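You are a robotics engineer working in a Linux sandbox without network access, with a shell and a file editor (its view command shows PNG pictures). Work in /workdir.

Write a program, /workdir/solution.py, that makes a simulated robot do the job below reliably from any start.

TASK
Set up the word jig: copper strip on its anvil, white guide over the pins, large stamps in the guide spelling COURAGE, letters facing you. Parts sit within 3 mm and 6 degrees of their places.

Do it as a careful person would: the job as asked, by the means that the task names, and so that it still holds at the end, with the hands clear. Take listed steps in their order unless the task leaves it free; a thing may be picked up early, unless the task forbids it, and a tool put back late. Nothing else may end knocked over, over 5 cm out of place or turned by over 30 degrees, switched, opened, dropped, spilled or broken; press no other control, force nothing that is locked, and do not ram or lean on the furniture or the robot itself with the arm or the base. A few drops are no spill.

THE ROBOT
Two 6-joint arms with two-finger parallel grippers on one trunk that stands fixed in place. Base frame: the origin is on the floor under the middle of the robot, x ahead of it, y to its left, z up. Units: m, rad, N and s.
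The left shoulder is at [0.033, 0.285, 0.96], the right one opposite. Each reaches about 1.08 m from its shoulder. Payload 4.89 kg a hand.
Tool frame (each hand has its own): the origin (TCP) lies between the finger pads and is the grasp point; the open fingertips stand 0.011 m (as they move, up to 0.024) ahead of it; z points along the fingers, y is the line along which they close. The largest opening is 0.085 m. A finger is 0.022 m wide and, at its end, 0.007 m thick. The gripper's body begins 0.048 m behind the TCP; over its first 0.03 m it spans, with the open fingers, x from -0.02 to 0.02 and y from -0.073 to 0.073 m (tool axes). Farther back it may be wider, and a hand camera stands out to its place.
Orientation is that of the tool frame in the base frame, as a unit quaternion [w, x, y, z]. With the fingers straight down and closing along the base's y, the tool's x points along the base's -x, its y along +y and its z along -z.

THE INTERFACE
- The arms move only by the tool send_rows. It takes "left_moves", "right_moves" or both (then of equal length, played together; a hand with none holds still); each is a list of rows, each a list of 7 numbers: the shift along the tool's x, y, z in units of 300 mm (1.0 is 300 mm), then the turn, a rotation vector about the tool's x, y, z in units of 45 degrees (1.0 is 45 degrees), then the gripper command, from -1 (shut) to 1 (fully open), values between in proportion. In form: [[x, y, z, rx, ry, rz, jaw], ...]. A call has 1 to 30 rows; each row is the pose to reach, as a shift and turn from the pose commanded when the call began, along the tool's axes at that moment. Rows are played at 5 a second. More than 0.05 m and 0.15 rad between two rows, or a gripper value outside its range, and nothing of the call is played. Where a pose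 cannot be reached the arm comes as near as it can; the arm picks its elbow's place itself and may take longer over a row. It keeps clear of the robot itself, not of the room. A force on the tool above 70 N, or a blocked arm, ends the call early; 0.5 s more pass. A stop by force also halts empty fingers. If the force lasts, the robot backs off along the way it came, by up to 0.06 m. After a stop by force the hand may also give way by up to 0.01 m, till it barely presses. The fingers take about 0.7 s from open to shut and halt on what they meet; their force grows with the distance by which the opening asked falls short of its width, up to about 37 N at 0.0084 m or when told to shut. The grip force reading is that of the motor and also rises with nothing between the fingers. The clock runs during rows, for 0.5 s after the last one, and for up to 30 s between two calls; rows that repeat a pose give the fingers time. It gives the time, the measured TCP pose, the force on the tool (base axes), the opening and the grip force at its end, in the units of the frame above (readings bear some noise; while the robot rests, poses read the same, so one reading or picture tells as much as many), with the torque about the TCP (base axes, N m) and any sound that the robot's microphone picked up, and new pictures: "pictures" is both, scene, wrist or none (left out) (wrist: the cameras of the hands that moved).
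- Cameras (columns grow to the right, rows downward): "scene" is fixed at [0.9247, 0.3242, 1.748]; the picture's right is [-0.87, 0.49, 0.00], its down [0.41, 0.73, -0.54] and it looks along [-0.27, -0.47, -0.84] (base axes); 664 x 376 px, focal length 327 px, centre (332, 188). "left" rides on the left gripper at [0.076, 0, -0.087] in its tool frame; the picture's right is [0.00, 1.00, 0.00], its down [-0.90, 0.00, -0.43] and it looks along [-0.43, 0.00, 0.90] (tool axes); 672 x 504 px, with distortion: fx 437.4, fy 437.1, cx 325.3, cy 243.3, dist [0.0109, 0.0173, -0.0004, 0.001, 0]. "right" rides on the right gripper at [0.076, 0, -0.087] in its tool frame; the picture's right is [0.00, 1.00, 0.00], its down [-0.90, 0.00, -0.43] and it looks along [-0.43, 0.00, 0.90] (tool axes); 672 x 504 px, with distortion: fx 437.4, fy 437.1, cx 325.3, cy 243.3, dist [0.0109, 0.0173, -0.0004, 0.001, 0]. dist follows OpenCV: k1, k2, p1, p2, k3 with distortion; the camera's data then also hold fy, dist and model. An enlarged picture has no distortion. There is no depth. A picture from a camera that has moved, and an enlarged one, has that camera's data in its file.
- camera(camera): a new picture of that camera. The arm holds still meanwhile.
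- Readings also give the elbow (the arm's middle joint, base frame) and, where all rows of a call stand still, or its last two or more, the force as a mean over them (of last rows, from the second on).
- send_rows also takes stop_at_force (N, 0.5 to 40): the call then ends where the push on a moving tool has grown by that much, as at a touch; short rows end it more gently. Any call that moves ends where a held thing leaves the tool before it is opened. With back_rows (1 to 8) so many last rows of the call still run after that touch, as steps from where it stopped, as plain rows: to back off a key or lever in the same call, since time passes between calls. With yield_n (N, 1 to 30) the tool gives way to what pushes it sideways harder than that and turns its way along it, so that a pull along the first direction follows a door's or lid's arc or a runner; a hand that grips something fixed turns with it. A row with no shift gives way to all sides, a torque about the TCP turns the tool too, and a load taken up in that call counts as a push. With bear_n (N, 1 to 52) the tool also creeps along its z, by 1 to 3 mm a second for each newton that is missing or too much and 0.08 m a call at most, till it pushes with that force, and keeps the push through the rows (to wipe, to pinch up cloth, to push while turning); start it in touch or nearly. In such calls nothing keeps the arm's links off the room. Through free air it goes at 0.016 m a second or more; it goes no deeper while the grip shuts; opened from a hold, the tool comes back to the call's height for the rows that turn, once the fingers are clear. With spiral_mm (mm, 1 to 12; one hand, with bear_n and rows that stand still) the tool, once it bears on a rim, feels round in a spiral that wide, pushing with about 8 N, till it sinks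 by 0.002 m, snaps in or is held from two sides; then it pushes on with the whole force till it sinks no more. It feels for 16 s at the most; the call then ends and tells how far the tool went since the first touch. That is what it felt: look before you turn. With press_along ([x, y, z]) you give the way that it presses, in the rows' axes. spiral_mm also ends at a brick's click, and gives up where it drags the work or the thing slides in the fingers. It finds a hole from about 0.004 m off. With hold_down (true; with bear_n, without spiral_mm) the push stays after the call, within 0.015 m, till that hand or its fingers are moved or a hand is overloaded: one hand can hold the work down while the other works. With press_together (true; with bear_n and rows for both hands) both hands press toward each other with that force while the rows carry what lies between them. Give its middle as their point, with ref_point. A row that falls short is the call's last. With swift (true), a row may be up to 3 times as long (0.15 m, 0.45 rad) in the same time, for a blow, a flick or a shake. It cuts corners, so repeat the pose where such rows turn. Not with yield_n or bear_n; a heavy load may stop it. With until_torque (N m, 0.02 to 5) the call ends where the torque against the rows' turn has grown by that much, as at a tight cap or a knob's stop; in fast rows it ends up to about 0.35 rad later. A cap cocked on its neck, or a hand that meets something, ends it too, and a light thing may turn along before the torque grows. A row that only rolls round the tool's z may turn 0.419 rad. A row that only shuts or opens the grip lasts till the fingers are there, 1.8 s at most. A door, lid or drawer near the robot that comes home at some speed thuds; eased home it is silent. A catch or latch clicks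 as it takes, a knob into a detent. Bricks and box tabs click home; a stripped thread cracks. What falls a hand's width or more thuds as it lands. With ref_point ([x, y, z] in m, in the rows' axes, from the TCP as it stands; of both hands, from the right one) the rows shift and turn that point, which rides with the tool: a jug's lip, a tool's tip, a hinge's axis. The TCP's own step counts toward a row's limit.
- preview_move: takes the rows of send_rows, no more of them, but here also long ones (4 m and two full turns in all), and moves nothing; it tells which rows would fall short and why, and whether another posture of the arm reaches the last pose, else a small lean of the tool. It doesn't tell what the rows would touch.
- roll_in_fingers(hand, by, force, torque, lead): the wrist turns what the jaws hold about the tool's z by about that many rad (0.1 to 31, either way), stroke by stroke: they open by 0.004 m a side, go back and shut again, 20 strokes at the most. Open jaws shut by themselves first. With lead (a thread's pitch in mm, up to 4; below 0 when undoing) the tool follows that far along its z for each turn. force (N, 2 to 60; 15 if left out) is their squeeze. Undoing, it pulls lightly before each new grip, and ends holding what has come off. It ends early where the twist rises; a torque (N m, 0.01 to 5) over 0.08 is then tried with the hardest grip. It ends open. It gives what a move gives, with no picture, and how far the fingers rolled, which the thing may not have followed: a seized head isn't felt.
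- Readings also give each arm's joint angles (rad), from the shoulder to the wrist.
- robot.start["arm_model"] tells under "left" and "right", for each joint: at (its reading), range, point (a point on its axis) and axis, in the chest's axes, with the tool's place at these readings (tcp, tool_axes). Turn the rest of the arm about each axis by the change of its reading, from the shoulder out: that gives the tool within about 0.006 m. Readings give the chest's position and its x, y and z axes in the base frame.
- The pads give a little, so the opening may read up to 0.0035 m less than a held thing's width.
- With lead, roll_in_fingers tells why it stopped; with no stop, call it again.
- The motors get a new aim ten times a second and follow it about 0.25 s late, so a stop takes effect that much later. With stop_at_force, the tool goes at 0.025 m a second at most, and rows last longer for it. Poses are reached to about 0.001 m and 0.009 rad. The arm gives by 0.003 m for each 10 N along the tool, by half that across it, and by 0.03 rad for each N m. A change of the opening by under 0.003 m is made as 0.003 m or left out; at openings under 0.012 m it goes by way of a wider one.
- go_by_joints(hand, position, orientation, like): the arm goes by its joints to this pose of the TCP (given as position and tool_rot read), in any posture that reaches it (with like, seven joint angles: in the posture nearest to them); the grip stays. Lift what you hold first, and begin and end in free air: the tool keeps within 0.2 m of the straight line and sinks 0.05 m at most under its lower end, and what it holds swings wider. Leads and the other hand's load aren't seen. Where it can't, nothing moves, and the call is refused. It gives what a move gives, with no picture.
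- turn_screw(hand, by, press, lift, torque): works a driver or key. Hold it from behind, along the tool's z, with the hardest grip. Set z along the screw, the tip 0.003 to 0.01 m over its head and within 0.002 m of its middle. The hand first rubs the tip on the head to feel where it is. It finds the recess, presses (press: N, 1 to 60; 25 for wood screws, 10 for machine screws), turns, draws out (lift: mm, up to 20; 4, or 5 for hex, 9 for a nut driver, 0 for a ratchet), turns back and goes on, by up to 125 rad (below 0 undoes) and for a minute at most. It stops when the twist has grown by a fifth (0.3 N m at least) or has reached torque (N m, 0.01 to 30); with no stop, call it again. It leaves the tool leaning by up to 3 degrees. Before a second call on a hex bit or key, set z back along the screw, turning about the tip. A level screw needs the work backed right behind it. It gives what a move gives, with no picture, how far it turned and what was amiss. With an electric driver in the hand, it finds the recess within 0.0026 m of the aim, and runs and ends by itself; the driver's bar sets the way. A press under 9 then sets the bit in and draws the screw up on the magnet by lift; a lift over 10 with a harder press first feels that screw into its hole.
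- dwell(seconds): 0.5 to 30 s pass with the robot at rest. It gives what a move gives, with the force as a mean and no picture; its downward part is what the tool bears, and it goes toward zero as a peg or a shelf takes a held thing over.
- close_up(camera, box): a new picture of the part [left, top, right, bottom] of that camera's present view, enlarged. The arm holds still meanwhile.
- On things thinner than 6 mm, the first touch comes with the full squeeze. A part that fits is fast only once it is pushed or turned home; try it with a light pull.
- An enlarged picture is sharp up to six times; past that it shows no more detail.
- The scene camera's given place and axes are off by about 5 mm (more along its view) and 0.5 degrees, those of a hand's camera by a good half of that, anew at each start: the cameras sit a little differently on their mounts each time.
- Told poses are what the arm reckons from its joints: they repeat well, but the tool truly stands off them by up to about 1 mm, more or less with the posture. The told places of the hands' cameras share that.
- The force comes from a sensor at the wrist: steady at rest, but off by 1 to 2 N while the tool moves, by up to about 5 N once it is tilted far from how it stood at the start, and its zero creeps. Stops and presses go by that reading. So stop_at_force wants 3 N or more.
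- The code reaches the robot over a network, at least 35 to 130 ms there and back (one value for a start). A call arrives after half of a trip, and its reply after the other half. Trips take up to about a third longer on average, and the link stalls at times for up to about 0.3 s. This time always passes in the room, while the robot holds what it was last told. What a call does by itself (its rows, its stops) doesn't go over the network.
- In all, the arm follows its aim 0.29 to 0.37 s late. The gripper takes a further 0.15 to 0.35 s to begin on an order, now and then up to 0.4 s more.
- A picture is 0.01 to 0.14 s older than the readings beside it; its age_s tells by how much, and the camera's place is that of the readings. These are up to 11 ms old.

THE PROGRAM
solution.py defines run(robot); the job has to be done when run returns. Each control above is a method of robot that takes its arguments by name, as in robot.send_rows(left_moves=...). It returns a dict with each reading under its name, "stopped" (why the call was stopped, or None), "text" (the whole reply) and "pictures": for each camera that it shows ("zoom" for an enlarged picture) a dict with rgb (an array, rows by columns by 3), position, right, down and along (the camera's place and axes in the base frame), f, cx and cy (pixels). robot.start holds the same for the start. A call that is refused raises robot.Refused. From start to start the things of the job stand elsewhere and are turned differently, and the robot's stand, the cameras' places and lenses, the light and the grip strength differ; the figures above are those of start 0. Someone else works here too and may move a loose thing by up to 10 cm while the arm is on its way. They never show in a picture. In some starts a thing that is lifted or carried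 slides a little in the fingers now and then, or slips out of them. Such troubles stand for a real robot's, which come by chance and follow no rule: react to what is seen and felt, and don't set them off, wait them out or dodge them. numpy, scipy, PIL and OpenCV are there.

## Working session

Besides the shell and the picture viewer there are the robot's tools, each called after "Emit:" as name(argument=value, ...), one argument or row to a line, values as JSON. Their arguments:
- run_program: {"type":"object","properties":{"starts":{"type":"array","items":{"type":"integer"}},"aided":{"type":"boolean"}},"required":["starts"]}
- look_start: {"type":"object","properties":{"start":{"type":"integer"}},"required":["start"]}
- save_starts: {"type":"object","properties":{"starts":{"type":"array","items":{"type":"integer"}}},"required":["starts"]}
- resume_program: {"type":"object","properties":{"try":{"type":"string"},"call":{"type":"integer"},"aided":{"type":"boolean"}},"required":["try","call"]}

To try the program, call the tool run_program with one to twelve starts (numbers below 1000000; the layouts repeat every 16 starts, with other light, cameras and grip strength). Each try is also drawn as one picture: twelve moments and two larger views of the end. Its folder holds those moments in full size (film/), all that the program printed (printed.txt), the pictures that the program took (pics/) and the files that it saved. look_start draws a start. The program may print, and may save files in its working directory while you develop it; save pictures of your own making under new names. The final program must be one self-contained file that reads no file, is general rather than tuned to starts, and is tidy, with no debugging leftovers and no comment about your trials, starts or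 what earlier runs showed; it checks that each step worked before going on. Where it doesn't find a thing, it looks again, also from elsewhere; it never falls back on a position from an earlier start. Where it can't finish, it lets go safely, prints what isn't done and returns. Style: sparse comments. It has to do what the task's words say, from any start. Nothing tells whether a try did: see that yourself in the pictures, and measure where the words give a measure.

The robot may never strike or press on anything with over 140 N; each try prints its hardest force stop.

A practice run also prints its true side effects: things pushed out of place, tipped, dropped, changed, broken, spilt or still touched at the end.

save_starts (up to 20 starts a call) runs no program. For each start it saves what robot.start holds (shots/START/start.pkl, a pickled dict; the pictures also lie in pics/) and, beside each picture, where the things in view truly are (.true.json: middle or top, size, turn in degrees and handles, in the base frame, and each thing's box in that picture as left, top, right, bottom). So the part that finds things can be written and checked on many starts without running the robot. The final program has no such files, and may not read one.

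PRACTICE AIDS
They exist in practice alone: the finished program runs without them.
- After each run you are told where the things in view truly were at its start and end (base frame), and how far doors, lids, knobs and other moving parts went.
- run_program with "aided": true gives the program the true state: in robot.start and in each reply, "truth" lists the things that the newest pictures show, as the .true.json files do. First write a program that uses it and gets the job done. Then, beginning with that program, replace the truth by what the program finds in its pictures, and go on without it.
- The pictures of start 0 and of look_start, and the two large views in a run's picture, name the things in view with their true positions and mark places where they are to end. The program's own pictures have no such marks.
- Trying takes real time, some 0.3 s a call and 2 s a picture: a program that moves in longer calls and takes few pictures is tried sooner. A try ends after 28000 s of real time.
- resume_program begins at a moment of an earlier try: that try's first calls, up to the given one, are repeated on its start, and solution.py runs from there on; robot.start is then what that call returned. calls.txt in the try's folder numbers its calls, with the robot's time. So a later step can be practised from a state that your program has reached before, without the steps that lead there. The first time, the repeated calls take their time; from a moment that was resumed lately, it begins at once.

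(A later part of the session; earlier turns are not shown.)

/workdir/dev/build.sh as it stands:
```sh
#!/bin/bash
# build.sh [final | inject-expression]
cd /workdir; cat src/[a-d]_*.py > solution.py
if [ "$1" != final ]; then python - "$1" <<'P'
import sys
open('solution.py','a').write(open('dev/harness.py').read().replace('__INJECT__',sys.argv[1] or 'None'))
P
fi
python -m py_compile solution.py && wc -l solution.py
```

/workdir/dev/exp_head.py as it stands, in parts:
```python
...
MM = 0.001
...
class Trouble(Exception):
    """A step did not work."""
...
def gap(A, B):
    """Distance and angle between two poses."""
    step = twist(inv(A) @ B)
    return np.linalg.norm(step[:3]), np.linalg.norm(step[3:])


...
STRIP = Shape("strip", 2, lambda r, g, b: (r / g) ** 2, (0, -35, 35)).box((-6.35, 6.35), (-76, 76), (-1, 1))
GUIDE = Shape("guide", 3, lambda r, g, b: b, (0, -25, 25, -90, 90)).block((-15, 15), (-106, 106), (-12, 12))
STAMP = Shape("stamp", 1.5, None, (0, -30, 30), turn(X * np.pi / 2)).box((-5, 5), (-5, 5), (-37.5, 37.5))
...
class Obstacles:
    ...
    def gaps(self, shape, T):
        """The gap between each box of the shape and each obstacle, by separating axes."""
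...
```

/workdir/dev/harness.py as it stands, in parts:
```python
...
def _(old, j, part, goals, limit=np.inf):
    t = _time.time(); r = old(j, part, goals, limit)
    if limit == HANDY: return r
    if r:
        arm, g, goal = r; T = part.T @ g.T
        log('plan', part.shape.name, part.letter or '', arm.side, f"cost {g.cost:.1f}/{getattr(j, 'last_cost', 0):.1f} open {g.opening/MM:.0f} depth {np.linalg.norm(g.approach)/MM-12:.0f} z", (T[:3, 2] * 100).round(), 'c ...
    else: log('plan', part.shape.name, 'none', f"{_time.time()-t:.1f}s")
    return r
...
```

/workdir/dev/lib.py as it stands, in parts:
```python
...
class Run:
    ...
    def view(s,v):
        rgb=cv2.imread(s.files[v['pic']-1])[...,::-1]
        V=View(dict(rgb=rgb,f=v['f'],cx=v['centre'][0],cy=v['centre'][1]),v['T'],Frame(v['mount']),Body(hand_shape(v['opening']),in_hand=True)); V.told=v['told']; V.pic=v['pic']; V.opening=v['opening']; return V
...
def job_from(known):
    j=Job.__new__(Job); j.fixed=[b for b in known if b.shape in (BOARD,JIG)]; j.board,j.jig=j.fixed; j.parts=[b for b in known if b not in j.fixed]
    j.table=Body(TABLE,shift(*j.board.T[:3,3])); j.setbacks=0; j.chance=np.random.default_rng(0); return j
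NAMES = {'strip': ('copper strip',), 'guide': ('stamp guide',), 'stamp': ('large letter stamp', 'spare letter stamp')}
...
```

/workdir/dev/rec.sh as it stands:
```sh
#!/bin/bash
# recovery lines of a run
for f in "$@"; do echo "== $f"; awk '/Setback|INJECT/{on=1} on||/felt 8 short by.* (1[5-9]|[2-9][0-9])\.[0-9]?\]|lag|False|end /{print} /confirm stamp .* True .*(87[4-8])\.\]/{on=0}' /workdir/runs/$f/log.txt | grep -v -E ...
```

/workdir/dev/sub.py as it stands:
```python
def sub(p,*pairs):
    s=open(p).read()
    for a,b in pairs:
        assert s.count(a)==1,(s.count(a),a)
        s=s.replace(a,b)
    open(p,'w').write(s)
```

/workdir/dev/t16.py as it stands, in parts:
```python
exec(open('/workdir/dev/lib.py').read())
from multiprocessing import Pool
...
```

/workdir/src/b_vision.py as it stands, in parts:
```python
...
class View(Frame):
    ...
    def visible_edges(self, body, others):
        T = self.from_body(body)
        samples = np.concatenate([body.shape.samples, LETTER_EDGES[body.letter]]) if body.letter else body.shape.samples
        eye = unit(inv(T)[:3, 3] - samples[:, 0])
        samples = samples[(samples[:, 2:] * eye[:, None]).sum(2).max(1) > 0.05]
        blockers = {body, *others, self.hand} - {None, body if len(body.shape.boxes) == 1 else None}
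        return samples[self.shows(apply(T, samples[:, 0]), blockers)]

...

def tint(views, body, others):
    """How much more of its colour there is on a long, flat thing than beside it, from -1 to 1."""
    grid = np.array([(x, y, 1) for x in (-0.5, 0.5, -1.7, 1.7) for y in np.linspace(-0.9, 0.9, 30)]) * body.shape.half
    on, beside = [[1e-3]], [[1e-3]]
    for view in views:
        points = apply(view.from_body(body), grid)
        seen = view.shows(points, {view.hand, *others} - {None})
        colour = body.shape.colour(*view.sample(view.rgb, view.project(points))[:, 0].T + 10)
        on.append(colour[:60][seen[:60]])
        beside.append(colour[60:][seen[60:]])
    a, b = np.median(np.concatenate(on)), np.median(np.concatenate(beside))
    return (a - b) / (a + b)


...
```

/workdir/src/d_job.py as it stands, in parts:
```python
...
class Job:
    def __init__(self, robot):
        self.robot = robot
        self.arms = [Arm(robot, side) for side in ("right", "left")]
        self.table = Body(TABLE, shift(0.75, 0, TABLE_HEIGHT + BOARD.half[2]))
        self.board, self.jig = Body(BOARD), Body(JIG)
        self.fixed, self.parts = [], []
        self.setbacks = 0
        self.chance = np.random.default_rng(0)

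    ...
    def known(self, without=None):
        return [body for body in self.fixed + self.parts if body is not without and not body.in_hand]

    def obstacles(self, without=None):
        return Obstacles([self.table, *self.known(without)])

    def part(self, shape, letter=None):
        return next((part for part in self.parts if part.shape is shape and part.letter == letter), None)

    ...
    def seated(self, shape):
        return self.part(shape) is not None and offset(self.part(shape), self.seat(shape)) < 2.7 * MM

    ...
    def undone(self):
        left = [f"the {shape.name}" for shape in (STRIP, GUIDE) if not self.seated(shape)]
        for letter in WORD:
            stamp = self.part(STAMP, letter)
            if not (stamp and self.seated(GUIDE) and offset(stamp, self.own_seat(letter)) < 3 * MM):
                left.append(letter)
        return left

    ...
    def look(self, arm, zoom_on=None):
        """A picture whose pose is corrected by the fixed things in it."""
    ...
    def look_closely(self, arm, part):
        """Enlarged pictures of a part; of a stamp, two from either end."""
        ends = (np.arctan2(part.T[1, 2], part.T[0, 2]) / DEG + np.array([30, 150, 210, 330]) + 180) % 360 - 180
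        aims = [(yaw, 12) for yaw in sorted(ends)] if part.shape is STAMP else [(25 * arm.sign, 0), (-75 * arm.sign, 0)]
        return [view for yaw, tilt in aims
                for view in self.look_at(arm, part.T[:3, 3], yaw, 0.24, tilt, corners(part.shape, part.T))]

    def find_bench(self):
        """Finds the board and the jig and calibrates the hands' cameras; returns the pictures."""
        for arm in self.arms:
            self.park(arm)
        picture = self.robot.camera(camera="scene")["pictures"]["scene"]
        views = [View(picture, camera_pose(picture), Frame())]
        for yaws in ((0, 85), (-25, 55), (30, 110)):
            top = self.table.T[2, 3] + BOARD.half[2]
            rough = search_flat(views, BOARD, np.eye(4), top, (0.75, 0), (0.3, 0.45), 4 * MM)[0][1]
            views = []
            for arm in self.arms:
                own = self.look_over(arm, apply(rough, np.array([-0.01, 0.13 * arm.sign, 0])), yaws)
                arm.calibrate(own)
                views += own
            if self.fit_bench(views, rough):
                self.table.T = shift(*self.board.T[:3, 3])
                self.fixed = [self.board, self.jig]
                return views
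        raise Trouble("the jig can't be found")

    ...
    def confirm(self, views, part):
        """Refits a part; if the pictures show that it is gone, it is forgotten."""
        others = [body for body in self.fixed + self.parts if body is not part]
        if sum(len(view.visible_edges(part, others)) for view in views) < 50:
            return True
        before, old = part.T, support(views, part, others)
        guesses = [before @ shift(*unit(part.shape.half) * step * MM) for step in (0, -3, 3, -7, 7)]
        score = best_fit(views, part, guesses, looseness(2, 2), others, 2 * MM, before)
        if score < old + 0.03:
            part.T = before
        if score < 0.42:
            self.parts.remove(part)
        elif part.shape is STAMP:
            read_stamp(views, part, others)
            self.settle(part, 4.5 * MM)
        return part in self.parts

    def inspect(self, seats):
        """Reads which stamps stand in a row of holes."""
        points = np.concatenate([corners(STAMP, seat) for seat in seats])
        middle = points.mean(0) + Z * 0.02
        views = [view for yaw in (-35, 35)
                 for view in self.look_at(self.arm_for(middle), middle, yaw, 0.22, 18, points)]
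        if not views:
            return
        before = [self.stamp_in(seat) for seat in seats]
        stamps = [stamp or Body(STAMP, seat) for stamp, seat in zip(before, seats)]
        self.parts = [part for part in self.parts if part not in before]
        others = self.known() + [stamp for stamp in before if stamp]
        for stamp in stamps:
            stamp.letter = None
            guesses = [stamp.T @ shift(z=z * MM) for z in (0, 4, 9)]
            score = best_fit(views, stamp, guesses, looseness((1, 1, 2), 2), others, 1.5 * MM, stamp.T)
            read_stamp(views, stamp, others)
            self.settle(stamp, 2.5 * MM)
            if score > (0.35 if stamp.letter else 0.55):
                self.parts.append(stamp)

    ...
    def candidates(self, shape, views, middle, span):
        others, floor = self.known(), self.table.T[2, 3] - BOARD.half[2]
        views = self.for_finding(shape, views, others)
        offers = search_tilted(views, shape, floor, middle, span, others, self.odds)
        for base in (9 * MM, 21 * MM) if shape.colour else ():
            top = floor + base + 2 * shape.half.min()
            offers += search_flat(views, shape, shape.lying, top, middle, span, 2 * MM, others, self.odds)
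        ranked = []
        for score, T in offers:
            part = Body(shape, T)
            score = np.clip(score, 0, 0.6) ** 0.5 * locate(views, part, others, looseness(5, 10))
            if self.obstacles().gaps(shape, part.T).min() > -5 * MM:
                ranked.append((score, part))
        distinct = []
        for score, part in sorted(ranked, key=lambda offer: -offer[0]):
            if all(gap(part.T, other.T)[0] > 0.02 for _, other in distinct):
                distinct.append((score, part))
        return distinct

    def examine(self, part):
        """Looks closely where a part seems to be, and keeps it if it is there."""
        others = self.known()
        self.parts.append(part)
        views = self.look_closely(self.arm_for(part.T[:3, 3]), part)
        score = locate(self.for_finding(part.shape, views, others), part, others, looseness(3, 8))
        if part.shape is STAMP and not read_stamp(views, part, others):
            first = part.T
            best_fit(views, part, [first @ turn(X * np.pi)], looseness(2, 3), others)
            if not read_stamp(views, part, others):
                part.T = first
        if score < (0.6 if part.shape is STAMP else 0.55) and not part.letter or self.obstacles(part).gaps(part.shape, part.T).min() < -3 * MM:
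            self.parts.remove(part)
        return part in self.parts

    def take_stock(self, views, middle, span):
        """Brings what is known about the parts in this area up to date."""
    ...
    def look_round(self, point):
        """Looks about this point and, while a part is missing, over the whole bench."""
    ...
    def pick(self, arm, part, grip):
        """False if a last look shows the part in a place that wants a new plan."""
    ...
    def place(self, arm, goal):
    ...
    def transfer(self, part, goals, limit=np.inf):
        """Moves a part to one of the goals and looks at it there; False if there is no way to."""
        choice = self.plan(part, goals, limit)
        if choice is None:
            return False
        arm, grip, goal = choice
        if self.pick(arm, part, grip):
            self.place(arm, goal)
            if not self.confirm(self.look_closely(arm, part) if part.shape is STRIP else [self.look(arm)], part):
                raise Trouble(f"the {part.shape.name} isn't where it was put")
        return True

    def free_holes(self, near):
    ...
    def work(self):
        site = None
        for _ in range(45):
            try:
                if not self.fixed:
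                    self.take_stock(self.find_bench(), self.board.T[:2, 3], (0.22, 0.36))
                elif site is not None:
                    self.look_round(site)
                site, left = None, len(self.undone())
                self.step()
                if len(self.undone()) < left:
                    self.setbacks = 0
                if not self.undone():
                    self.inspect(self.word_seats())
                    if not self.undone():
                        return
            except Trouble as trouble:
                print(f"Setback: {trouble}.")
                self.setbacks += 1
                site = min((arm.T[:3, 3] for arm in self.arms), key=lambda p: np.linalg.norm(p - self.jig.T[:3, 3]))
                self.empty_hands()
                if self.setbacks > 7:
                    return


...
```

```bash
cd /workdir && python - <<'E'
exec(open('dev/sub.py').read())
sub('src/b_vision.py',
('''def tint(views, body, others):
    """How much more of its colour there is on a long, flat thing than beside it, from -1 to 1."""
''','''def has_its_colour(views, body, others):
    """Whether the strip is redder than what lies beside it; the other parts are told by their edges."""
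    if body.shape is not STRIP:
        return True
'''),
('''    a, b = np.median(np.concatenate(on)), np.median(np.concatenate(beside))
    return (a - b) / (a + b)
''','''    return np.median(np.concatenate(on)) > 1.3 * np.median(np.concatenate(beside))
'''),
("on, beside = [[1e-3]], [[1e-3]]","on, beside = [[0]], [[0]]"))
sub('src/d_job.py',
('''        self.setbacks = 0
        self.chance''','''        self.false_leads, self.site, self.setbacks = [], np.zeros(3), 0
        self.chance'''),
('''        if sum(len(view.visible_edges(part, others)) for view in views) < 50:
            return True
''','''        covered = part.shape is STRIP and self.seated(STRIP) and self.seated(GUIDE)
        if covered or sum(len(view.visible_edges(part, others)) for view in views) < 50:
            return True
'''),
('''        if score < 0.42:
''','''        if score < 0.42 or not has_its_colour(views, part, others):
'''),
('''            if self.obstacles().gaps(shape, part.T).min() > -5 * MM:
                ranked.append((score, part))
''','''            score *= 0.6 ** sum(gap(part.T, lead)[0] < 0.015 for lead in self.false_leads)
            if self.obstacles().gaps(shape, part.T).min() > -5 * MM:
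                ranked.append((score * (1 if has_its_colour(views, part, others) else 0.3), part))
'''),
('''        others = self.known()
        self.parts.append(part)
''','''        others, lead = self.known(), part.T
        self.parts.append(part)
'''),
('''        if score < (0.6 if part.shape is STAMP else 0.55) and not part.letter or self.obstacles(part).gaps(part.shape, part.T).min() < -3 * MM:
            self.parts.remove(part)
''','''        alike = part.letter or score > (0.6 if part.shape is STAMP else 0.55) and has_its_colour(views, part, others)
        if not alike or self.obstacles(part).gaps(part.shape, part.T).min() < -3 * MM:
            self.parts.remove(part)
            self.false_leads.append(lead)
'''),
('''        if self.pick(arm, part, grip):
            self.place(arm, goal)
            if not self.confirm(self.look_closely(arm, part) if part.shape is STRIP else [self.look(arm)], part):
                raise Trouble(f"the {part.shape.name} isn't where it was put")
        return True
''','''        try:
            if not self.pick(arm, part, grip):
                return True
            self.place(arm, goal)
        finally:
            self.site = arm.T[:3, 3]
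        if not self.confirm(self.look_closely(arm, part) if part.shape is STRIP else [self.look(arm)], part):
            raise Trouble(f"the {part.shape.name} isn't where it was put")
        return True
'''),
('''        site = None
        for _ in range(45):
            try:
                if not self.fixed:
                    self.take_stock(self.find_bench(), self.board.T[:2, 3], (0.22, 0.36))
                elif site is not None:
                    self.look_round(site)
                site, left = None, len(self.undone())
''','''        unsure = False
        for _ in range(45):
            try:
                if not self.fixed:
                    self.take_stock(self.find_bench(), self.board.T[:2, 3], (0.22, 0.36))
                elif unsure:
                    self.look_round(self.site)
                unsure, left = False, len(self.undone())
'''),
('''                self.setbacks += 1
                site = min((arm.T[:3, 3] for arm in self.arms), key=lambda p: np.linalg.norm(p - self.jig.T[:3, 3]))
''','''                unsure, self.setbacks = True, self.setbacks + 1
'''),
('''                self.fixed = [self.board, self.jig]
''','''                self.fixed, self.site = [self.board, self.jig], self.jig.T[:3, 3]
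'''))
sub('dev/lib.py',("j.setbacks=0;","j.setbacks=0; j.false_leads=[];"))
sub('dev/harness.py',("/{getattr(j, 'last_cost', 0):.1f}",""))
E
cat dev/t15.py; cat dev/t16.py; cat dev/t22.py
```

```text
exec(open('/workdir/dev/lib.py').read())
for name in sys.argv[2:]:
  r=Run(name); n=0
  for i,dd in enumerate(r.d):
    if dd['tag']!='find' or dd['shape'] not in sys.argv[1] or n>=4: continue
    n+=1; d,views,known=r.get(i); j=job_from(known); sh=SHAPES[d['shape']]; t=time.time()
    c=j.candidates(sh,views,d['middle'],d['span'])
    print(name,i,sh.name,len(views),f"{time.time()-t:.0f}s",' '.join(f"{s:.2f}@{terr(sum(d.get('recent') or [d['truth']],[]),sh,p.T):.0f}" for s,p in c[:5]))
exec(open('/workdir/dev/lib.py').read())
from multiprocessing import Pool
cv2.setNumThreads(1)
def case(a):
    name,i=a; r=Run(name); d,views,known=r.get(i); j=job_from(known); t=time.time()
    tr={tuple(o['centre']):o for t_ in d['recent'][-len(views):] for o in t_ if o['name'] in NAMES['stamp']}
    seats=[s[:3,3] for row in j.rows() for s in row]
    tr=[np.array(c) for c in tr if min(np.linalg.norm(np.array(c)-s) for s in seats)>0.006]
    c=j.candidates(STAMP,views,d['middle'],d['span'])
    inside=[x for x in tr if (np.abs(x[:2]-d['middle'])<np.array(d['span'])-0.015).all()]
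    dist=lambda p:min([np.linalg.norm(p.T[:3,3]-x) for x in tr]+[9])
    got=[max([s for s,p in c if np.linalg.norm(p.T[:3,3]-x)<0.012]+[0]) for x in inside]
    false=[(s,p) for s,p in c if dist(p)>0.03]; near=[s for s,p in c if 0.012<dist(p)<=0.03]
    return f"{name}/{i} {time.time()-t:.0f}s true "+' '.join(f"{g:.2f}"+('^' if x[2]>0.83 else '') for g,x in zip(got,inside))+" | false "+' '.join(f"{s:.2f}{tuple(((p.T-j.jig.T)[:3,3]/MM).round().astype(int))}" for s,p in false[:1])+" | near "+' '.join(f"{s:.2f}" for s in near[:2]),got,[s for s,p in false]
if __name__=='__main__':
    names=[f.split('/')[-1] for p in sys.argv[2:] for f in sorted(glob.glob(f'/workdir/runs/{p}'))]
    cases=[(n,i) for n in names if n!='010_start23' for i,d in enumerate(Run(n).d) if d['tag']=='find' and d['shape']=='stamp']
    with Pool(2) as P: res=P.map(case,cases,1)
    if sys.argv[1]=='v': print('\n'.join(r[0] for r in res))
    ranks=[(sum(f>g for f in fs) if g>0.15 else 99) for _,gs,fs in res for g in gs]
    print('n',len(ranks),'first',sum(r==0 for r in ranks),'top3',sum(r<3 for r in ranks),'missed',sum(r==99 for r in ranks))
# graspability of fallen stamps
exec(open('/workdir/dev/lib.py').read())
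from multiprocessing import Pool
class R: start=pickle.load(open('/workdir/shots/8/start.pkl','rb'))
def mk(J,n):
    j=Job(R); j.board.T=shift(J[0]+0.04,J[1],0.8045); j.jig.T=shift(*J,0.817); j.table.T=j.board.T.copy(); j.fixed=[j.board,j.jig]
    j.parts=[Body(STRIP,j.seat(STRIP)),Body(GUIDE,j.seat(GUIDE))]
    for l,s in zip('URONGECA',j.rack_seats()):
        k=WORD.find(l)
        if k==n: continue
        b=Body(STAMP,j.word_seats()[k] if 0<=k<n else s); b.letter=l if k>=0 else None; j.parts.append(b)
    return j
def sample(seed):
    rng=np.random.default_rng(seed); J=(rng.choice([0.645,0.745,0.795]),rng.choice([-0.05,0,0.05,0.1])); n=rng.integers(7); j=mk(J,n); ob=j.obstacles()
    y=rng.uniform(-0.2,0.2); yaw=rng.uniform(0,2*np.pi) if rng.random()<0.5 else rng.normal(np.pi*rng.integers(2),0.35)
    x=rng.uniform(0.0,0.08)
    for dx in sorted(np.arange(-0.1,0.1,0.001),key=abs):
        T=shift(J[0]+x+dx,J[1]+y,0.814)@turn(Z*yaw)@STAMP.lying@QUARTERS[rng.integers(4)]
        if ob.gaps(STAMP,T).min()>-1e-5: break
    b=Body(STAMP,T); b.letter=WORD[n]; j.parts.append(b); return j,b
def desc(part,c):
    if c is None: return 'none'
    arm,g,goal=c; return f"{arm.side[0]} w{g.width/MM:.0f} o{g.opening/MM:.0f} d{np.linalg.norm(g.approach)/MM-12:.0f} roll{gap(g.T,g.holding)[1]/DEG:.0f} tilt{np.arccos(-0.999999*(part.T@g.T)[2,2])/DEG:.0f}>{np.arccos(-0.999999*(goal@g.holding)[2,2])/DEG:.0f} c{g.cost:.1f}"
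def case(seed):
    j,b=sample(seed); out=[]; t=time.time(); T0=b.T
    def transfer(part,goals,limit=np.inf):
        c=j.plan(part,goals,limit); out.append(desc(part,c)+f'={j.last_cost:.1f}')
        if c: part.T=c[2]
        return c is not None
    j.transfer=transfer; j.inspect=lambda s:None; ok=False
    try:
        for k in range(4):
            if b.letter not in j.undone(): ok=True; break
            j.step()
    except Trouble as e: out.append(str(e))
    return ok,f"{seed} {'ok ' if ok else 'BAD'} J{j.jig.T[:2,3]} {b.letter} at{((T0-j.jig.T)[:2,3]/MM).round()} yaw{np.arctan2(T0[1,2],T0[0,2])/DEG:.0f} {time.time()-t:.0f}s "+' | '.join(out)
if __name__=='__main__':
    with Pool(2) as P: res=P.map(case,eval(sys.argv[1]),1)
    print('\n'.join(r for ok,r in res if not ok or len(sys.argv)>2)); print(sum(ok for ok,_ in res),len(res))
```

```bash
cd /workdir && sed -i "s/+f'={j.last_cost:.1f}'//" dev/t22.py && export OMP_NUM_THREADS=1 && (timeout 570 python dev/t22.py 'range(40)' | cut -c1-230)
```

```text
(no output)
```

```bash
cd /workdir && export OMP_NUM_THREADS=1 && (timeout 570 python dev/t15.py strip,guide 013_start39 013_start41 012_start34 > tmp/a.txt & timeout 570 python dev/t15.py strip,guide 010_start22 010_start17 010_start19 013_start44 > tmp/b.txt; wait; cat tmp/a.txt tmp/b.txt)
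```

```text
013_start39 0 guide 4 19s 0.55@1 0.33@36 0.27@62 0.21@96 0.18@91
013_start39 2 strip 4 18s 0.65@1 0.22@236 0.11@222 0.10@207 0.07@220
013_start41 0 guide 4 18s 0.55@1 0.32@36 0.22@79 0.22@69 0.12@138
013_start41 2 strip 4 17s 0.66@1 0.21@214 0.13@227 0.11@196 0.08@230
013_start41 15 strip 4 14s 0.67@2 0.14@83 0.13@72 0.11@77 0.05@153
012_start34 0 guide 4 17s 0.32@1 0.12@129 0.10@80 0.09@23 0.07@103
012_start34 2 strip 4 17s 0.63@1 0.10@232 0.08@174 0.04@207
010_start22 0 guide 4 19s 0.56@0 0.31@36 0.27@64 0.20@48 0.20@99
010_start22 2 strip 4 18s 0.67@1 0.31@182 0.22@242 0.13@227 0.10@231
010_start17 0 guide 4 19s 0.54@1 0.31@36 0.21@61 0.20@152 0.20@100
010_start17 2 strip 4 17s 0.64@1 0.21@182 0.12@226 0.11@202 0.09@210
010_start19 0 guide 4 19s 0.55@1 0.30@36 0.22@101 0.21@56 0.21@118
010_start19 2 strip 4 16s 0.65@1 0.11@204 0.08@203 0.06@180 0.05@164
013_start44 0 guide 4 19s 0.55@1 0.32@36 0.21@55 0.19@89 0.10@90
013_start44 2 strip 4 18s 0.64@2 0.18@240 0.13@227 0.08@179 0.07@224
```

```bash
cd /workdir && pgrep -af "t22|t15"; export OMP_NUM_THREADS=1; python - <<'E'
exec(open('dev/sub.py').read())
sub('dev/t22.py',("""    with Pool(2) as P: res=P.map(case,eval(sys.argv[1]),1)
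    print('\\n'.join(r for ok,r in res if not ok or len(sys.argv)>2)); print(sum(ok for ok,_ in res),len(res))""",
"""    res=[]
    with Pool(2) as P:
        for ok,r in P.imap_unordered(case,eval(sys.argv[1])): res.append(ok); print(r,flush=True)
    print(sum(res),len(res))"""))
E
timeout 400 python dev/t22.py 'range(16)' > tmp/t22.txt 2>&1; cut -c1-230 tmp/t22.txt
```

```text
0 ok  J[0.8  0.05] R at[  34. -184.] yaw-157 7s r w10 o28 d9 roll0 tilt30>60 c1.7 | r w10 o19 d18 roll0 tilt0>0 c1.4
1 ok  J[0.74 0.05] G at[  46. -142.] yaw108 66s none | l w10 o28 d7 roll0 tilt10>10 c1.7 | l w10 o28 d9 roll0 tilt38>52 c1.8 | l w10 o28 d18 roll0 tilt0>0 c0.8
2 ok  J[0.8 0. ] C at[ 58. 126.] yaw126 77s none | l w75 o85 d7 roll0 tilt0>0 c2.1 | l w10 o28 d9 roll0 tilt38>52 c1.8 | l w10 o28 d18 roll0 tilt0>0 c0.8
4 ok  J[0.8 0.1] E at[ 30. 190.] yaw129 5s l w10 o28 d9 roll0 tilt30>60 c1.7 | l w10 o28 d18 roll0 tilt0>0 c0.8
3 ok  J[ 0.8  -0.05] O at[ 41. 121.] yaw-99 76s none | l w10 o28 d7 roll0 tilt0>0 c1.4 | l w10 o28 d7 roll0 tilt30>60 c2.7 | l w10 o28 d18 roll0 tilt10>10 c0.9
5 ok  J[0.8 0.1] C at[48.  6.] yaw-71 92s none | l w75 o85 d9 roll0 tilt10>10 c3.5 | l w10 o28 d7 roll0 tilt30>60 c2.7
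6 ok  J[0.74 0.05] R at[ 51. -52.] yaw-95 59s none | l w75 o85 d7 roll0 tilt0>0 c2.1 | l w10 o28 d9 roll0 tilt38>52 c1.8 | l w10 o28 d18 roll0 tilt0>0 c0.8
7 ok  J[0.8  0.05] A at[ 70. 110.] yaw18 77s none | l w10 o28 d7 roll0 tilt0>0 c1.4 | l w10 o28 d7 roll0 tilt30>60 c2.5 | l w10 o19 d18 roll0 tilt0>0 c1.4
8 ok  J[0.8 0. ] O at[ 60. -73.] yaw44 75s none | r w10 o28 d7 roll0 tilt10>10 c2.2 | l w10 o28 d9 roll0 tilt55>35 c1.8 | l w10 o19 d18 roll0 tilt10>10 c1.5
9 ok  J[0.74 0.1 ] E at[73. 41.] yaw-67 34s none | l w10 o28 d7 roll0 tilt0>0 c1.4 | r w10 o28 d9 roll0 tilt45>45 c1.8 | r w10 o28 d18 roll0 tilt10>10 c0.9
11 ok  J[ 0.65 -0.05] G at[74. 41.] yaw-37 4s r w10 o28 d9 roll0 tilt30>60 c1.7 | l w10 o19 d18 roll0 tilt0>0 c1.4
10 ok  J[0.8 0.1] O at[ 33. 131.] yaw95 72s none | l w75 o85 d7 roll0 tilt0>0 c2.1 | l w10 o28 d7 roll0 tilt55>35 c3.0
12 ok  J[0.74 0.  ] E at[  38. -124.] yaw36 68s none | r w10 o19 d7 roll0 tilt10>10 c3.1 | r w10 o28 d9 roll0 tilt38>52 c1.8 | r w10 o28 d18 roll0 tilt0>0 c0.8
```

```bash
cd /workdir && dev/build.sh 'drops(strip=0.9, guide=0.7, stamp=0.0)'
```

```text
1499 solution.py
```

Emit:
run_program(
  starts=[45,46,47,48,49,50],
  aided=true,
)

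```text
start 45: the program ran to its end; ended at 714 s after 369 calls; force stops 0; side effects: none; picture: runs/017_start45/film.png
truly, at the start (base frame, m): copper strip middle [0.69, -0.258, 0.822], turned -90.0 degrees; stamp guide middle [0.795, -0.05, 0.821], turned -90.0 degrees; large letter stamp middle [0.78, 0.174, 0.846], turned -90.0 degrees; large letter stamp middle [0.78, -0.242, 0.846], turned -90.0 degrees; large letter stamp middle [0.78, -0.306, 0.846], turned -90.0 degrees; large letter stamp middle [0.78, -0.274, 0.846], turned -90.0 degrees; large letter stamp middle [0.78, 0.206, 0.846], turned -90.0 degrees; large letter stamp middle [0.78, 0.11, 0.846], turned -90.0 degrees; large letter stamp middle [0.78, 0.142, 0.846], turned -90.0 degrees; spare letter stamp middle [0.78, -0.21, 0.846], turned -90.0 degrees; word jig middle [0.695, -0.05, 0.842], turned -90.0 degrees; blue work board middle [0.735, -0.05, 0.815], turned -90.0 degrees; finished cuff bracelet middle [0.902, 0.25, 0.803], turned -10.0 degrees; brass key tag middle [0.895, 0.35, 0.801], turned -85.0 degrees; small letter stamp middle [0.915, 0.053, 0.803], turned -96.0 degrees
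truly, at the end (base frame, m): stamp guide middle [0.695, -0.05, 0.857], turned -90.0 degrees; large letter stamp middle [0.695, 0.004, 0.876], turned -90.0 degrees; large letter stamp middle [0.695, -0.014, 0.876], turned -90.0 degrees; large letter stamp middle [0.695, -0.032, 0.876], turned -90.0 degrees; large letter stamp middle [0.696, -0.05, 0.876], turned -90.0 degrees; large letter stamp middle [0.695, -0.068, 0.876], turned -90.0 degrees; large letter stamp middle [0.696, -0.086, 0.876], turned -90.0 degrees; large letter stamp middle [0.695, -0.104, 0.876], turned -90.0 degrees
truly, parts that move: silverware drawer slides from 0 (shut) to 330 (open) mm: 0 at the start, 0 to 0 on the way, 0 at the end; silver blank length turns from 0 (shut) to 75 (open) degrees: 0 at the start, 0 to 0 on the way, 0 at the end; tool drawer slides from 0 (shut) to 330 (open) mm: 0 at the start, 0 to 0 on the way, 0 at the end; silver blank length turns from 0 (shut) to 75 (open) degrees: 0 at the start, 0 to 0 on the way, 0 at the end; silver blank length turns from 0 (shut) to 75 (open) degrees: 0 at the start, 0 to 0 on the way, 0 at the end; silver blank length turns from 0 (shut) to 75 (open) degrees: 0 at the start, 0 to 0 on the way, 0 at the end
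Setback: the strip slipped out of the fingers.
Setback: the strip slipped out of the fingers.
Setback: the guide slipped out of the fingers.
The jig is set up for COURAGE.

start 46: the program ran to its end; ended at 305 s after 148 calls; force stops 0; side effects: none; picture: runs/017_start46/film.png
truly, at the start (base frame, m): copper strip middle [0.74, -0.108, 0.822], turned -90.0 degrees; stamp guide middle [0.845, 0.1, 0.821], turned -90.0 degrees; large letter stamp middle [0.83, 0.324, 0.846], turned -90.0 degrees; large letter stamp middle [0.83, -0.092, 0.846], turned -90.0 degrees; large letter stamp middle [0.83, -0.156, 0.846], turned -90.0 degrees; large letter stamp middle [0.83, -0.124, 0.846], turned -90.0 degrees; large letter stamp middle [0.83, 0.356, 0.846], turned -90.0 degrees; large letter stamp middle [0.83, 0.26, 0.846], turned -90.0 degrees; large letter stamp middle [0.83, 0.292, 0.846], turned -90.0 degrees; spare letter stamp middle [0.83, -0.06, 0.846], turned -90.0 degrees; word jig middle [0.745, 0.1, 0.842], turned -90.0 degrees
truly, at the end (base frame, m): copper strip middle [0.786, -0.09, 0.81], turned -91.0 degrees; stamp guide middle [0.845, 0.1, 0.821], turned -90.0 degrees; large letter stamp middle [0.83, 0.324, 0.846], turned -90.0 degrees; large letter stamp middle [0.83, -0.092, 0.846], turned -90.0 degrees; large letter stamp middle [0.83, -0.156, 0.846], turned -90.0 degrees; large letter stamp middle [0.83, -0.124, 0.846], turned -90.0 degrees; large letter stamp middle [0.83, 0.356, 0.846], turned -90.0 degrees; large letter stamp middle [0.83, 0.26, 0.846], turned -90.0 degrees; large letter stamp middle [0.83, 0.292, 0.846], turned -90.0 degrees
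truly, parts that move: silverware drawer slides from 0 (shut) to 330 (open) mm: 0 at the start, 0 to 0 on the way, 0 at the end; silver blank length turns from 0 (shut) to 75 (open) degrees: 0 at the start, 0 to 0 on the way, 0 at the end; tool drawer slides from 0 (shut) to 330 (open) mm: 0 at the start, 0 to 0 on the way, 0 at the end
Setback: the strip slipped out of the fingers.
Setback: there is no way to take the strip.
Setback: there is no way to take the strip.
Setback: there is no way to take the strip.
Not in place: the strip, the guide, C, O, U, R, A, G, E.

start 47: the program ran to its end; ended at 1453 s after 618 calls; force stops 0; side effects: none; picture: runs/017_start47/film.png
truly, at the start (base frame, m): copper strip middle [0.74, -0.108, 0.822], turned -90.0 degrees; stamp guide middle [0.845, 0.1, 0.821], turned -90.0 degrees; large letter stamp middle [0.83, 0.324, 0.846], turned -90.0 degrees; large letter stamp middle [0.83, -0.092, 0.846], turned -90.0 degrees; large letter stamp middle [0.83, -0.156, 0.846], turned -90.0 degrees; large letter stamp middle [0.83, -0.124, 0.846], turned -90.0 degrees; large letter stamp middle [0.83, 0.356, 0.846], turned -90.0 degrees; large letter stamp middle [0.83, 0.26, 0.846], turned -90.0 degrees; large letter stamp middle [0.83, 0.292, 0.846], turned -90.0 degrees; spare letter stamp middle [0.83, -0.06, 0.846], turned -90.0 degrees; word jig middle [0.745, 0.1, 0.842], turned -90.0 degrees; blue work board middle [0.785, 0.1, 0.815], turned -90.0 degrees
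truly, at the end (base frame, m): stamp guide middle [0.745, 0.1, 0.857], turned -90.0 degrees; large letter stamp middle [0.83, 0.324, 0.846], turned -90.0 degrees; large letter stamp middle [0.83, -0.092, 0.846], turned -90.0 degrees; large letter stamp middle [0.83, -0.156, 0.846], turned -90.0 degrees; large letter stamp middle [0.83, -0.124, 0.846], turned -90.0 degrees; large letter stamp middle [0.83, 0.356, 0.846], turned -90.0 degrees; large letter stamp middle [0.83, 0.26, 0.846], turned -90.0 degrees; large letter stamp middle [0.83, 0.292, 0.846], turned -90.0 degrees
truly, parts that move: silverware drawer slides from 0 (shut) to 330 (open) mm: 0 at the start, 0 to 0 on the way, 0 at the end; silver blank length turns from 0 (shut) to 75 (open) degrees: 0 at the start, 0 to 0 on the way, 0 at the end; stock drawer slides from 0 (shut) to 330 (open) mm: 0 at the start, 0 to 0 on the way, 0 at the end; silver blank length turns from 0 (shut) to 75 (open) degrees: 0 at the start, 0 to 0 on the way, 0 at the end; silver blank length turns from 0 (shut) to 75 (open) degrees: 0 at the start, 0 to 0 on the way, 0 at the end; tool drawer slides from 0 (shut) to 330 (open) mm: 0 at the start, 0 to 0 on the way, 0 at the end; silver blank length turns from 0 (shut) to 75 (open) degrees: 0 at the start, 0 to 0 on the way, 0 at the end
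Setback: the strip slipped out of the fingers.
Setback: the fingers didn't close on the strip.
Setback: the guide slipped out of the fingers.
Setback: the strip isn't in sight.
Setback: the strip isn't in sight.
Setback: the strip isn't in sight.
Not in place: the strip, the guide, C, O, U, R, A, G, E.

start 48: the program ran to its end; ended at 306 s after 143 calls; force stops 0; side effects: none; picture: runs/017_start48/film.png
truly, at the start (base frame, m): copper strip middle [0.79, -0.258, 0.822], turned -90.0 degrees; stamp guide middle [0.891, -0.084, 0.821], turned 111.0 degrees; large letter stamp middle [0.88, 0.174, 0.846], turned -90.0 degrees; large letter stamp middle [0.88, -0.242, 0.846], turned -90.0 degrees; large letter stamp middle [0.88, -0.306, 0.846], turned -90.0 degrees; large letter stamp middle [0.88, -0.274, 0.846], turned -90.0 degrees; large letter stamp middle [0.88, 0.206, 0.846], turned -90.0 degrees; large letter stamp middle [0.88, 0.11, 0.846], turned -90.0 degrees; large letter stamp middle [0.88, 0.142, 0.846], turned -90.0 degrees; spare letter stamp middle [0.88, -0.21, 0.846], turned -90.0 degrees; word jig middle [0.795, -0.05, 0.842], turned -90.0 degrees
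truly, at the end (base frame, m): copper strip middle [0.837, -0.236, 0.81], turned -90.0 degrees; stamp guide middle [0.891, -0.084, 0.821], turned 111.0 degrees; large letter stamp middle [0.88, 0.174, 0.846], turned -90.0 degrees; large letter stamp middle [0.88, -0.242, 0.846], turned -90.0 degrees; large letter stamp middle [0.88, -0.306, 0.846], turned -90.0 degrees; large letter stamp middle [0.88, -0.274, 0.846], turned -90.0 degrees; large letter stamp middle [0.88, 0.206, 0.846], turned -90.0 degrees; large letter stamp middle [0.88, 0.11, 0.846], turned -90.0 degrees; large letter stamp middle [0.88, 0.142, 0.846], turned -90.0 degrees
truly, parts that move: silverware drawer slides from 0 (shut) to 330 (open) mm: 0 at the start, 0 to 0 on the way, 0 at the end; silver blank length turns from 0 (shut) to 75 (open) degrees: 0 at the start, 0 to 0 on the way, 0 at the end; tool drawer slides from 0 (shut) to 330 (open) mm: 0 at the start, 0 to 0 on the way, 0 at the end
Setback: the strip slipped out of the fingers.
Setback: there is no way to take the strip.
Setback: there is no way to take the strip.
Setback: there is no way to take the strip.
Not in place: the strip, the guide, C, O, U, R, A, G, E.

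start 49: the program ran to its end; ended at 684 s after 309 calls; force stops 0; side effects: word base was pushed out of place; picture: runs/017_start49/film.png
truly, at the start (base frame, m): copper strip middle [0.79, -0.158, 0.822], turned -90.0 degrees; stamp guide middle [0.895, 0.05, 0.821], turned -90.0 degrees; large letter stamp middle [0.88, 0.274, 0.846], turned -90.0 degrees; large letter stamp middle [0.88, -0.142, 0.846], turned -90.0 degrees; large letter stamp middle [0.88, -0.206, 0.846], turned -90.0 degrees; large letter stamp middle [0.88, -0.174, 0.846], turned -90.0 degrees; large letter stamp middle [0.88, 0.306, 0.846], turned -90.0 degrees; large letter stamp middle [0.88, 0.21, 0.846], turned -90.0 degrees; large letter stamp middle [0.88, 0.242, 0.846], turned -90.0 degrees
truly, at the end (base frame, m): copper strip middle [0.867, 0.066, 0.838], turned -95.0 degrees; stamp guide middle [0.894, 0.067, 0.854], turned -79.0 degrees; large letter stamp middle [0.88, 0.274, 0.846], turned -90.0 degrees; large letter stamp middle [0.88, -0.142, 0.846], turned -90.0 degrees; large letter stamp middle [0.88, -0.206, 0.846], turned -90.0 degrees; large letter stamp middle [0.88, -0.174, 0.846], turned -90.0 degrees; large letter stamp middle [0.88, 0.306, 0.846], turned -90.0 degrees; large letter stamp middle [0.88, 0.21, 0.846], turned -90.0 degrees; large letter stamp middle [0.88, 0.242, 0.846], turned -90.0 degrees
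truly, parts that move: silverware drawer slides from 0 (shut) to 330 (open) mm: 0 at the start, 0 to 0 on the way, 0 at the end; silver blank length turns from 0 (shut) to 75 (open) degrees: 0 at the start, 0 to 0 on the way, 0 at the end; tool drawer slides from 0 (shut) to 330 (open) mm: 0 at the start, 0 to 0 on the way, 0 at the end
Setback: the strip slipped out of the fingers.
Setback: the guide slipped out of the fingers.
Setback: the guide isn't where it was put.
Setback: the guide can't be moved off the strip.
Setback: the guide can't be moved off the strip.
Not in place: the strip, the guide, C, O, U, R, A, G, E.

start 50: the program ran to its end; ended at 628 s after 328 calls; force stops 0; side effects: none; picture: runs/017_start50/film.png
truly, at the start (base frame, m): copper strip middle [0.64, -0.158, 0.822], turned -90.0 degrees; stamp guide middle [0.573, -0.055, 0.816], turned 91.0 degrees; large letter stamp middle [0.73, 0.274, 0.846], turned -90.0 degrees; large letter stamp middle [0.73, -0.142, 0.846], turned -90.0 degrees; large letter stamp middle [0.73, -0.206, 0.846], turned -90.0 degrees; large letter stamp middle [0.73, -0.174, 0.846], turned -90.0 degrees; large letter stamp middle [0.73, 0.306, 0.846], turned -90.0 degrees; large letter stamp middle [0.73, 0.21, 0.846], turned -90.0 degrees; large letter stamp middle [0.73, 0.242, 0.846], turned -90.0 degrees; spare letter stamp middle [0.73, -0.11, 0.846], turned -90.0 degrees; brass key tag middle [0.845, 0.45, 0.801], turned -85.0 degrees; finished cuff bracelet middle [0.852, 0.351, 0.803], turned -10.0 degrees; word jig middle [0.645, 0.05, 0.842], turned -90.0 degrees; blue work board middle [0.685, 0.05, 0.815], turned -90.0 degrees
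truly, at the end (base frame, m): stamp guide middle [0.645, 0.05, 0.857], turned 90.0 degrees; large letter stamp middle [0.646, 0.104, 0.876], turned -90.0 degrees; large letter stamp middle [0.646, 0.086, 0.876], turned -90.0 degrees; large letter stamp middle [0.645, 0.068, 0.876], turned -90.0 degrees; large letter stamp middle [0.645, 0.05, 0.876], turned -90.0 degrees; large letter stamp middle [0.645, 0.032, 0.876], turned -90.0 degrees; large letter stamp middle [0.646, 0.014, 0.876], turned -90.0 degrees; large letter stamp middle [0.646, -0.004, 0.876], turned -90.0 degrees; punch pin middle [0.8, -0.61, 0.873], slid to 0.0 (shut 0.0, open 0.016)
truly, parts that move: silverware drawer slides from 0 (shut) to 330 (open) mm: 0 at the start, 0 to 0 on the way, 0 at the end; silver blank length turns from 0 (shut) to 75 (open) degrees: 0 at the start, 0 to 0 on the way, 0 at the end; tool drawer slides from 0 (shut) to 330 (open) mm: 0 at the start, 0 to 0 on the way, 0 at the end; silver blank length turns from 0 (shut) to 75 (open) degrees: 0 at the start, 0 to 0 on the way, 0 at the end; silver blank length turns from 0 (shut) to 75 (open) degrees: 0 at the start, 0 to 0 on the way, 0 at the end; silver blank length turns from 0 (shut) to 75 (open) degrees: 0 at the start, 0 to 0 on the way, 0 at the end; punch pin slides from 0 (shut) to 16 (open) mm: 0 at the start, 0 to 0 on the way, 0 at the end
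Setback: the strip slipped out of the fingers.
Setback: the fingers didn't close on the strip.
The jig is set up for COURAGE.
```

```bash
cd /workdir && for r in 017_start46 017_start48; do dev/rec.sh $r | head -9; done; dev/rec.sh 017_start47 | head -48
```

```text
== 017_start46
c66 INJECTED DROP strip
[158 c69] >>> Setback: the strip slipped out of the fingers.
c85 candidates strip 0.72@2 0.18@72 0.08@166 0.06@145
c94 examine strip True fit0.95 from [787 -90 809] to [787 -90 809] r[0 2 -0] err[0.5 0.2 -0.8] y -91.0 tilt 0 axis [1 100 0]
c102 plan strip none 1.9s
[225 c102] >>> Setback: there is no way to take the strip.
c123 plan strip none 1.3s
[260 c123] >>> Setback: there is no way to take the strip.
== 017_start48
c67 INJECTED DROP strip
[164 c70] >>> Setback: the strip slipped out of the fingers.
c85 candidates strip 0.73@1 0.09@39 0.07@170 0.05@83
c94 examine strip True fit0.95 from [838 -235 809] to [837 -235 810] r[0 2 -0] err[0.4 0.7 -0.2] y -90.0 tilt 0 axis [0 100 0]
c102 plan strip none 2.1s
[232 c102] >>> Setback: there is no way to take the strip.
c123 plan strip none 1.4s
[269 c123] >>> Setback: there is no way to take the strip.
== 017_start47
c64 INJECTED DROP strip
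[159 c68] >>> Setback: the strip slipped out of the fingers.
c84 candidates strip 0.69@1 0.41@27 0.08@29 0.07@42
c93 examine strip True fit0.95 from [787 -107 809] to [786 -107 810] r[0 1 -0] err[-0.7 0.6 -0.4] y -90.0 tilt 0 axis [0 100 0]
c101 plan strip right cost 11.4 open 22 depth 2 z [-0 82 -57] cam [1 57 82] tip [-0 -38.7 10.5] goal [745 101 837] 1.9s
c107 felt 4 short by [0.1 -0 3.8]
[244 c108] >>> Setback: the fingers didn't close on the strip.
c123 confirm strip True n677 s0.13>0.89 moved [-2.2 0.7 -1.1 -0 -1.1 -1.1] [784 -107 809] r[0 -0 -1] err[0.4 0.6 -1 ] y -91.0 tilt 0
c132 plan strip right cost 11.4 open 22 depth 2 z [2 82 -57] cam [1 57 82] tip [-0 -38.7 10.5] goal [745 101 837] 1.4s
c138 felt 4 short by [-0.1 -0.4 3.8]
c147 held strip s0.84 w12.7 moved [0.4 0.3 -0.3 -0.2 0 -0.5] [802 100 873] r[-0 -0 -1] err[0 -0.8 0.3] y -90.0 tilt 1
c149 felt 8 short by [-0.3 -0.7 4.1]
c160 plan guide left cost 0.5 open 48 depth 18 z [-0 -0 -100] cam [0 100 -0] tip [-0 0 -6] goal [745 101 856] 0.2s
c171 held guide s0.73 w30.1 moved [0 -0.3 -0.8 -0.4 0.1 -0 ] [802 101 896] r[-1 1 -0] err[0.3 0 -0.5] y -90.0 tilt 1
c172 INJECTED DROP guide
[365 c175] >>> Setback: the guide slipped out of the fingers.
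c190 confirm strip False n685 s0.01>0.27 moved [4.9 3.3 0.9 0.7 8.7 0.1] [751 105 839] r[0 10 0] err[5.8 4.7 0.5] y -90.0 tilt 0
c190 candidates guide 0.12@32 0.10@119 0.08@67 0.04@97
c190 find guide False 16s
c190 candidates strip 0.09@35 0.09@182 0.08@41 0.08@152
c190 find strip False 20s
c217 candidates guide 0.08@50 0.06@133 0.04@111 0.03@118
c217 find guide False 33s
c217 candidates strip 0.12@238 0.11@25 0.08@155 0.07@69
c217 find strip False 27s
c266 candidates guide 0.08@70 0.08@134 0.07@80 0.07@99
c266 find guide False 32s
c266 candidates strip 0.40@243 0.12@26 0.12@239 0.11@59
c275 examine strip False fit0.59 from [844 322 823] to [843 282 817] r[20 63 17] err[98.2 182.1 -21.1] y -90.0 tilt 0 axis [-5 91 41]
c282 examine strip False fit0.67 from [761 109 857] to [766 79 846] r[-0 42 0] err[21.4 -20.6 7.6] y -90.0 tilt 0 axis [-0 100 -0]
c292 examine strip False fit0.28 from [843 -117 819] to [847 -83 816] r[-3 62 -3] err[101.8 -183.4 -21.9] y -90.0 tilt 0 axis [2 100 -8]
c292 find strip False 64s
[686 c310] >>> Setback: the strip isn't in sight.
c322 candidates guide 0.11@73 0.11@114 0.07@85 0.03@123
c322 find guide False 17s
c322 candidates strip 0.09@155 0.09@122 0.08@42 0.08@26
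c322 find strip False 13s
c354 candidates guide 0.09@39 0.09@99 0.08@53 0.08@112
c354 find guide False 31s
c354 candidates strip 0.29@236 0.25@221 0.12@29 0.09@165
c365 examine strip False fit0.00 from [844 -114 824] to [844 -149 825] r[-1 82 -2] err[98.6 -248.8 -12.6] y -90.0 tilt 0 axis [0 100 -3]
c375 examine strip False fit0.39 from [841 299 834] to [841 299 834] r[-1 77 -4] err[96.2 199.3 -3.8] y -90.0 tilt 0 axis [4 100 -6]
c383 examine strip False fit0.89 from [721 102 822] to [720 118 820] r[1 36 0] err[-25.4 18.2 -18.3] y -90.0 tilt 0 axis [-0 100 2]
c383 find strip False 66s
c432 candidates guide 0.17@174 0.13@21 0.09@84 0.07@88
c442 examine guide False fit0.05 from [685 -59 896] to [666 -72 868] r[35 -58 -66] err[-79.1 -171.7 10.8] y -90.0 tilt 0 axis [45 33 83]
c452 examine guide False fit0.69 from [745 87 874] to [745 100 857] r[-0 -0 -180] err[0 0.5 -0.1] y -90.0 tilt 0 axis [0 -100 0]
```

```bash
cd /workdir && dev/rec.sh 017_start49 | head -44
```

```text
== 017_start49
c65 INJECTED DROP strip
[158 c69] >>> Setback: the strip slipped out of the fingers.
c84 candidates strip 0.67@1 0.43@6 0.15@103 0.08@97
c93 examine strip True fit0.93 from [795 -133 823] to [795 -133 824] r[1 2 -0] err[-0 0.8 -0.3] y -90.0 tilt 2 axis [1 100 2]
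c101 plan strip right cost 2.9 open 31 depth 7 z [-3 20 -98] cam [1 98 20] tip [-0 -0 -4.1] goal [795 51 837] 0.3s
c115 held strip s0.85 w12.9 moved [-0 -0 -0.1 0.4 0 0.1] [796 51 890] r[0 -0 0] err[1 1.6 -0.4] y -90.0 tilt 2
c117 felt 8 short by [0.4 0.6 3.7]
c128 plan guide left cost 0.6 open 48 depth 18 z [0 -34 -94] cam [0 94 -34] tip [-0 -0 -2.2] goal [795 51 856] 0.6s
c139 held guide s0.77 w30.0 moved [0.1 -0.3 -0.8 -0.1 0 0.2] [852 51 896] r[0 -0 0] err[0.4 -0.3 -0 ] y -90.0 tilt 1
c139 INJECTED DROP guide
[297 c143] >>> Setback: the guide slipped out of the fingers.
c158 confirm strip False n696 s0.16>0.36 moved [-0.5 -0.5 -1.7 -0.5 -1.9 0.1] [795 50 836] r[-0 0 0] err[-0.3 0.3 -1.8] y -90.0 tilt 0
c158 candidates guide 0.37@17 0.09@51 0.03@78 0.03@68
c167 examine guide False fit0.53 from [805 35 881] to [805 34 881] r[-5 1 5] err[2.2 -16.7 1.5] y -85.0 tilt 5 axis [-9 99 -9]
c167 find guide False 31s
c167 candidates strip 0.37@129 0.11@76 0.10@57 0.09@167
c176 examine strip False fit0.84 from [739 160 801] to [739 144 802] r[3 -102 -1] err[-56.3 93.6 -36.1] y -90.0 tilt 0 axis [-2 100 4]
c176 find strip False 23s
c206 candidates guide 0.13@37 0.10@98 0.09@63 0.08@93
c217 examine guide True fit0.58 from [808 14 885] to [805 34 882] r[-1 -8 -175] err[1.6 -17 1.9] y -85.0 tilt 5 axis [9 -99 9]
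c217 candidates strip 0.45@27 0.11@31 0.11@71 0.10@58
c227 examine strip True fit0.82 from [787 55 863] to [794 51 841] r[0 -49 -0] err[-1.2 0.7 3.3] y -90.0 tilt 0 axis [0 100 0]
c250 plan guide left cost 0.6 open 48 depth 18 z [4 -57 -82] cam [8 -81 57] tip [0 -0 -0.5] goal [890 51 820] 0.8s
c259 held guide s0.68 w30.0 moved [-0.2 1.2 -3.9 14.1 -0.1 0.1] [853 50 900] r[-0 -23 -178] err[1.6 -16.1 3.4] y -90.0 tilt 14
c260 lag left 5 rows [22.3 1.6] [891 56 877]
c262 felt 8 short by [3.8 -0.3 20.2]
c265 confirm guide False n244 s0.12>0.23 moved [2.3 1.4 2.5 1.6 0.3 -3.4] [888 49 823] r[-0 2 177] err[-6.1 -17.7 -31.5] y -79.0 tilt 2
[586 c265] >>> Setback: the guide isn't where it was put.
c275 confirm strip False n522 s0.01>0.01 [794 51 841] r[0 -49 -0] err[-73.2 -15.3 3.3] y -95.0 tilt 0
c275 candidates guide 0.50@1 0.17@23 0.14@43 0.14@17
c284 examine guide True fit0.74 from [894 68 854] to [894 68 854] r[2 1 11] err[0.3 0.6 -0.4] y -79.0 tilt 2 axis [-18 98 4]
c284 candidates strip 0.64@1 0.37@28 0.11@51 0.06@78
c292 examine strip True fit0.87 from [867 66 837] to [868 66 837] r[-0 0 -5] err[0.5 -0.1 -1.1] y -95.0 tilt 0 axis [10 100 -0]
c292 plan guide none 2.2s
[648 c292] >>> Setback: the guide can't be moved off the strip.
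c304 plan guide none 2.1s
[672 c304] >>> Setback: the guide can't be moved off the strip.
[684 c309] >>> Not in place: the strip, the guide, C, O, U, R, A, G, E.
c309 end 651s real, cpu 197
```

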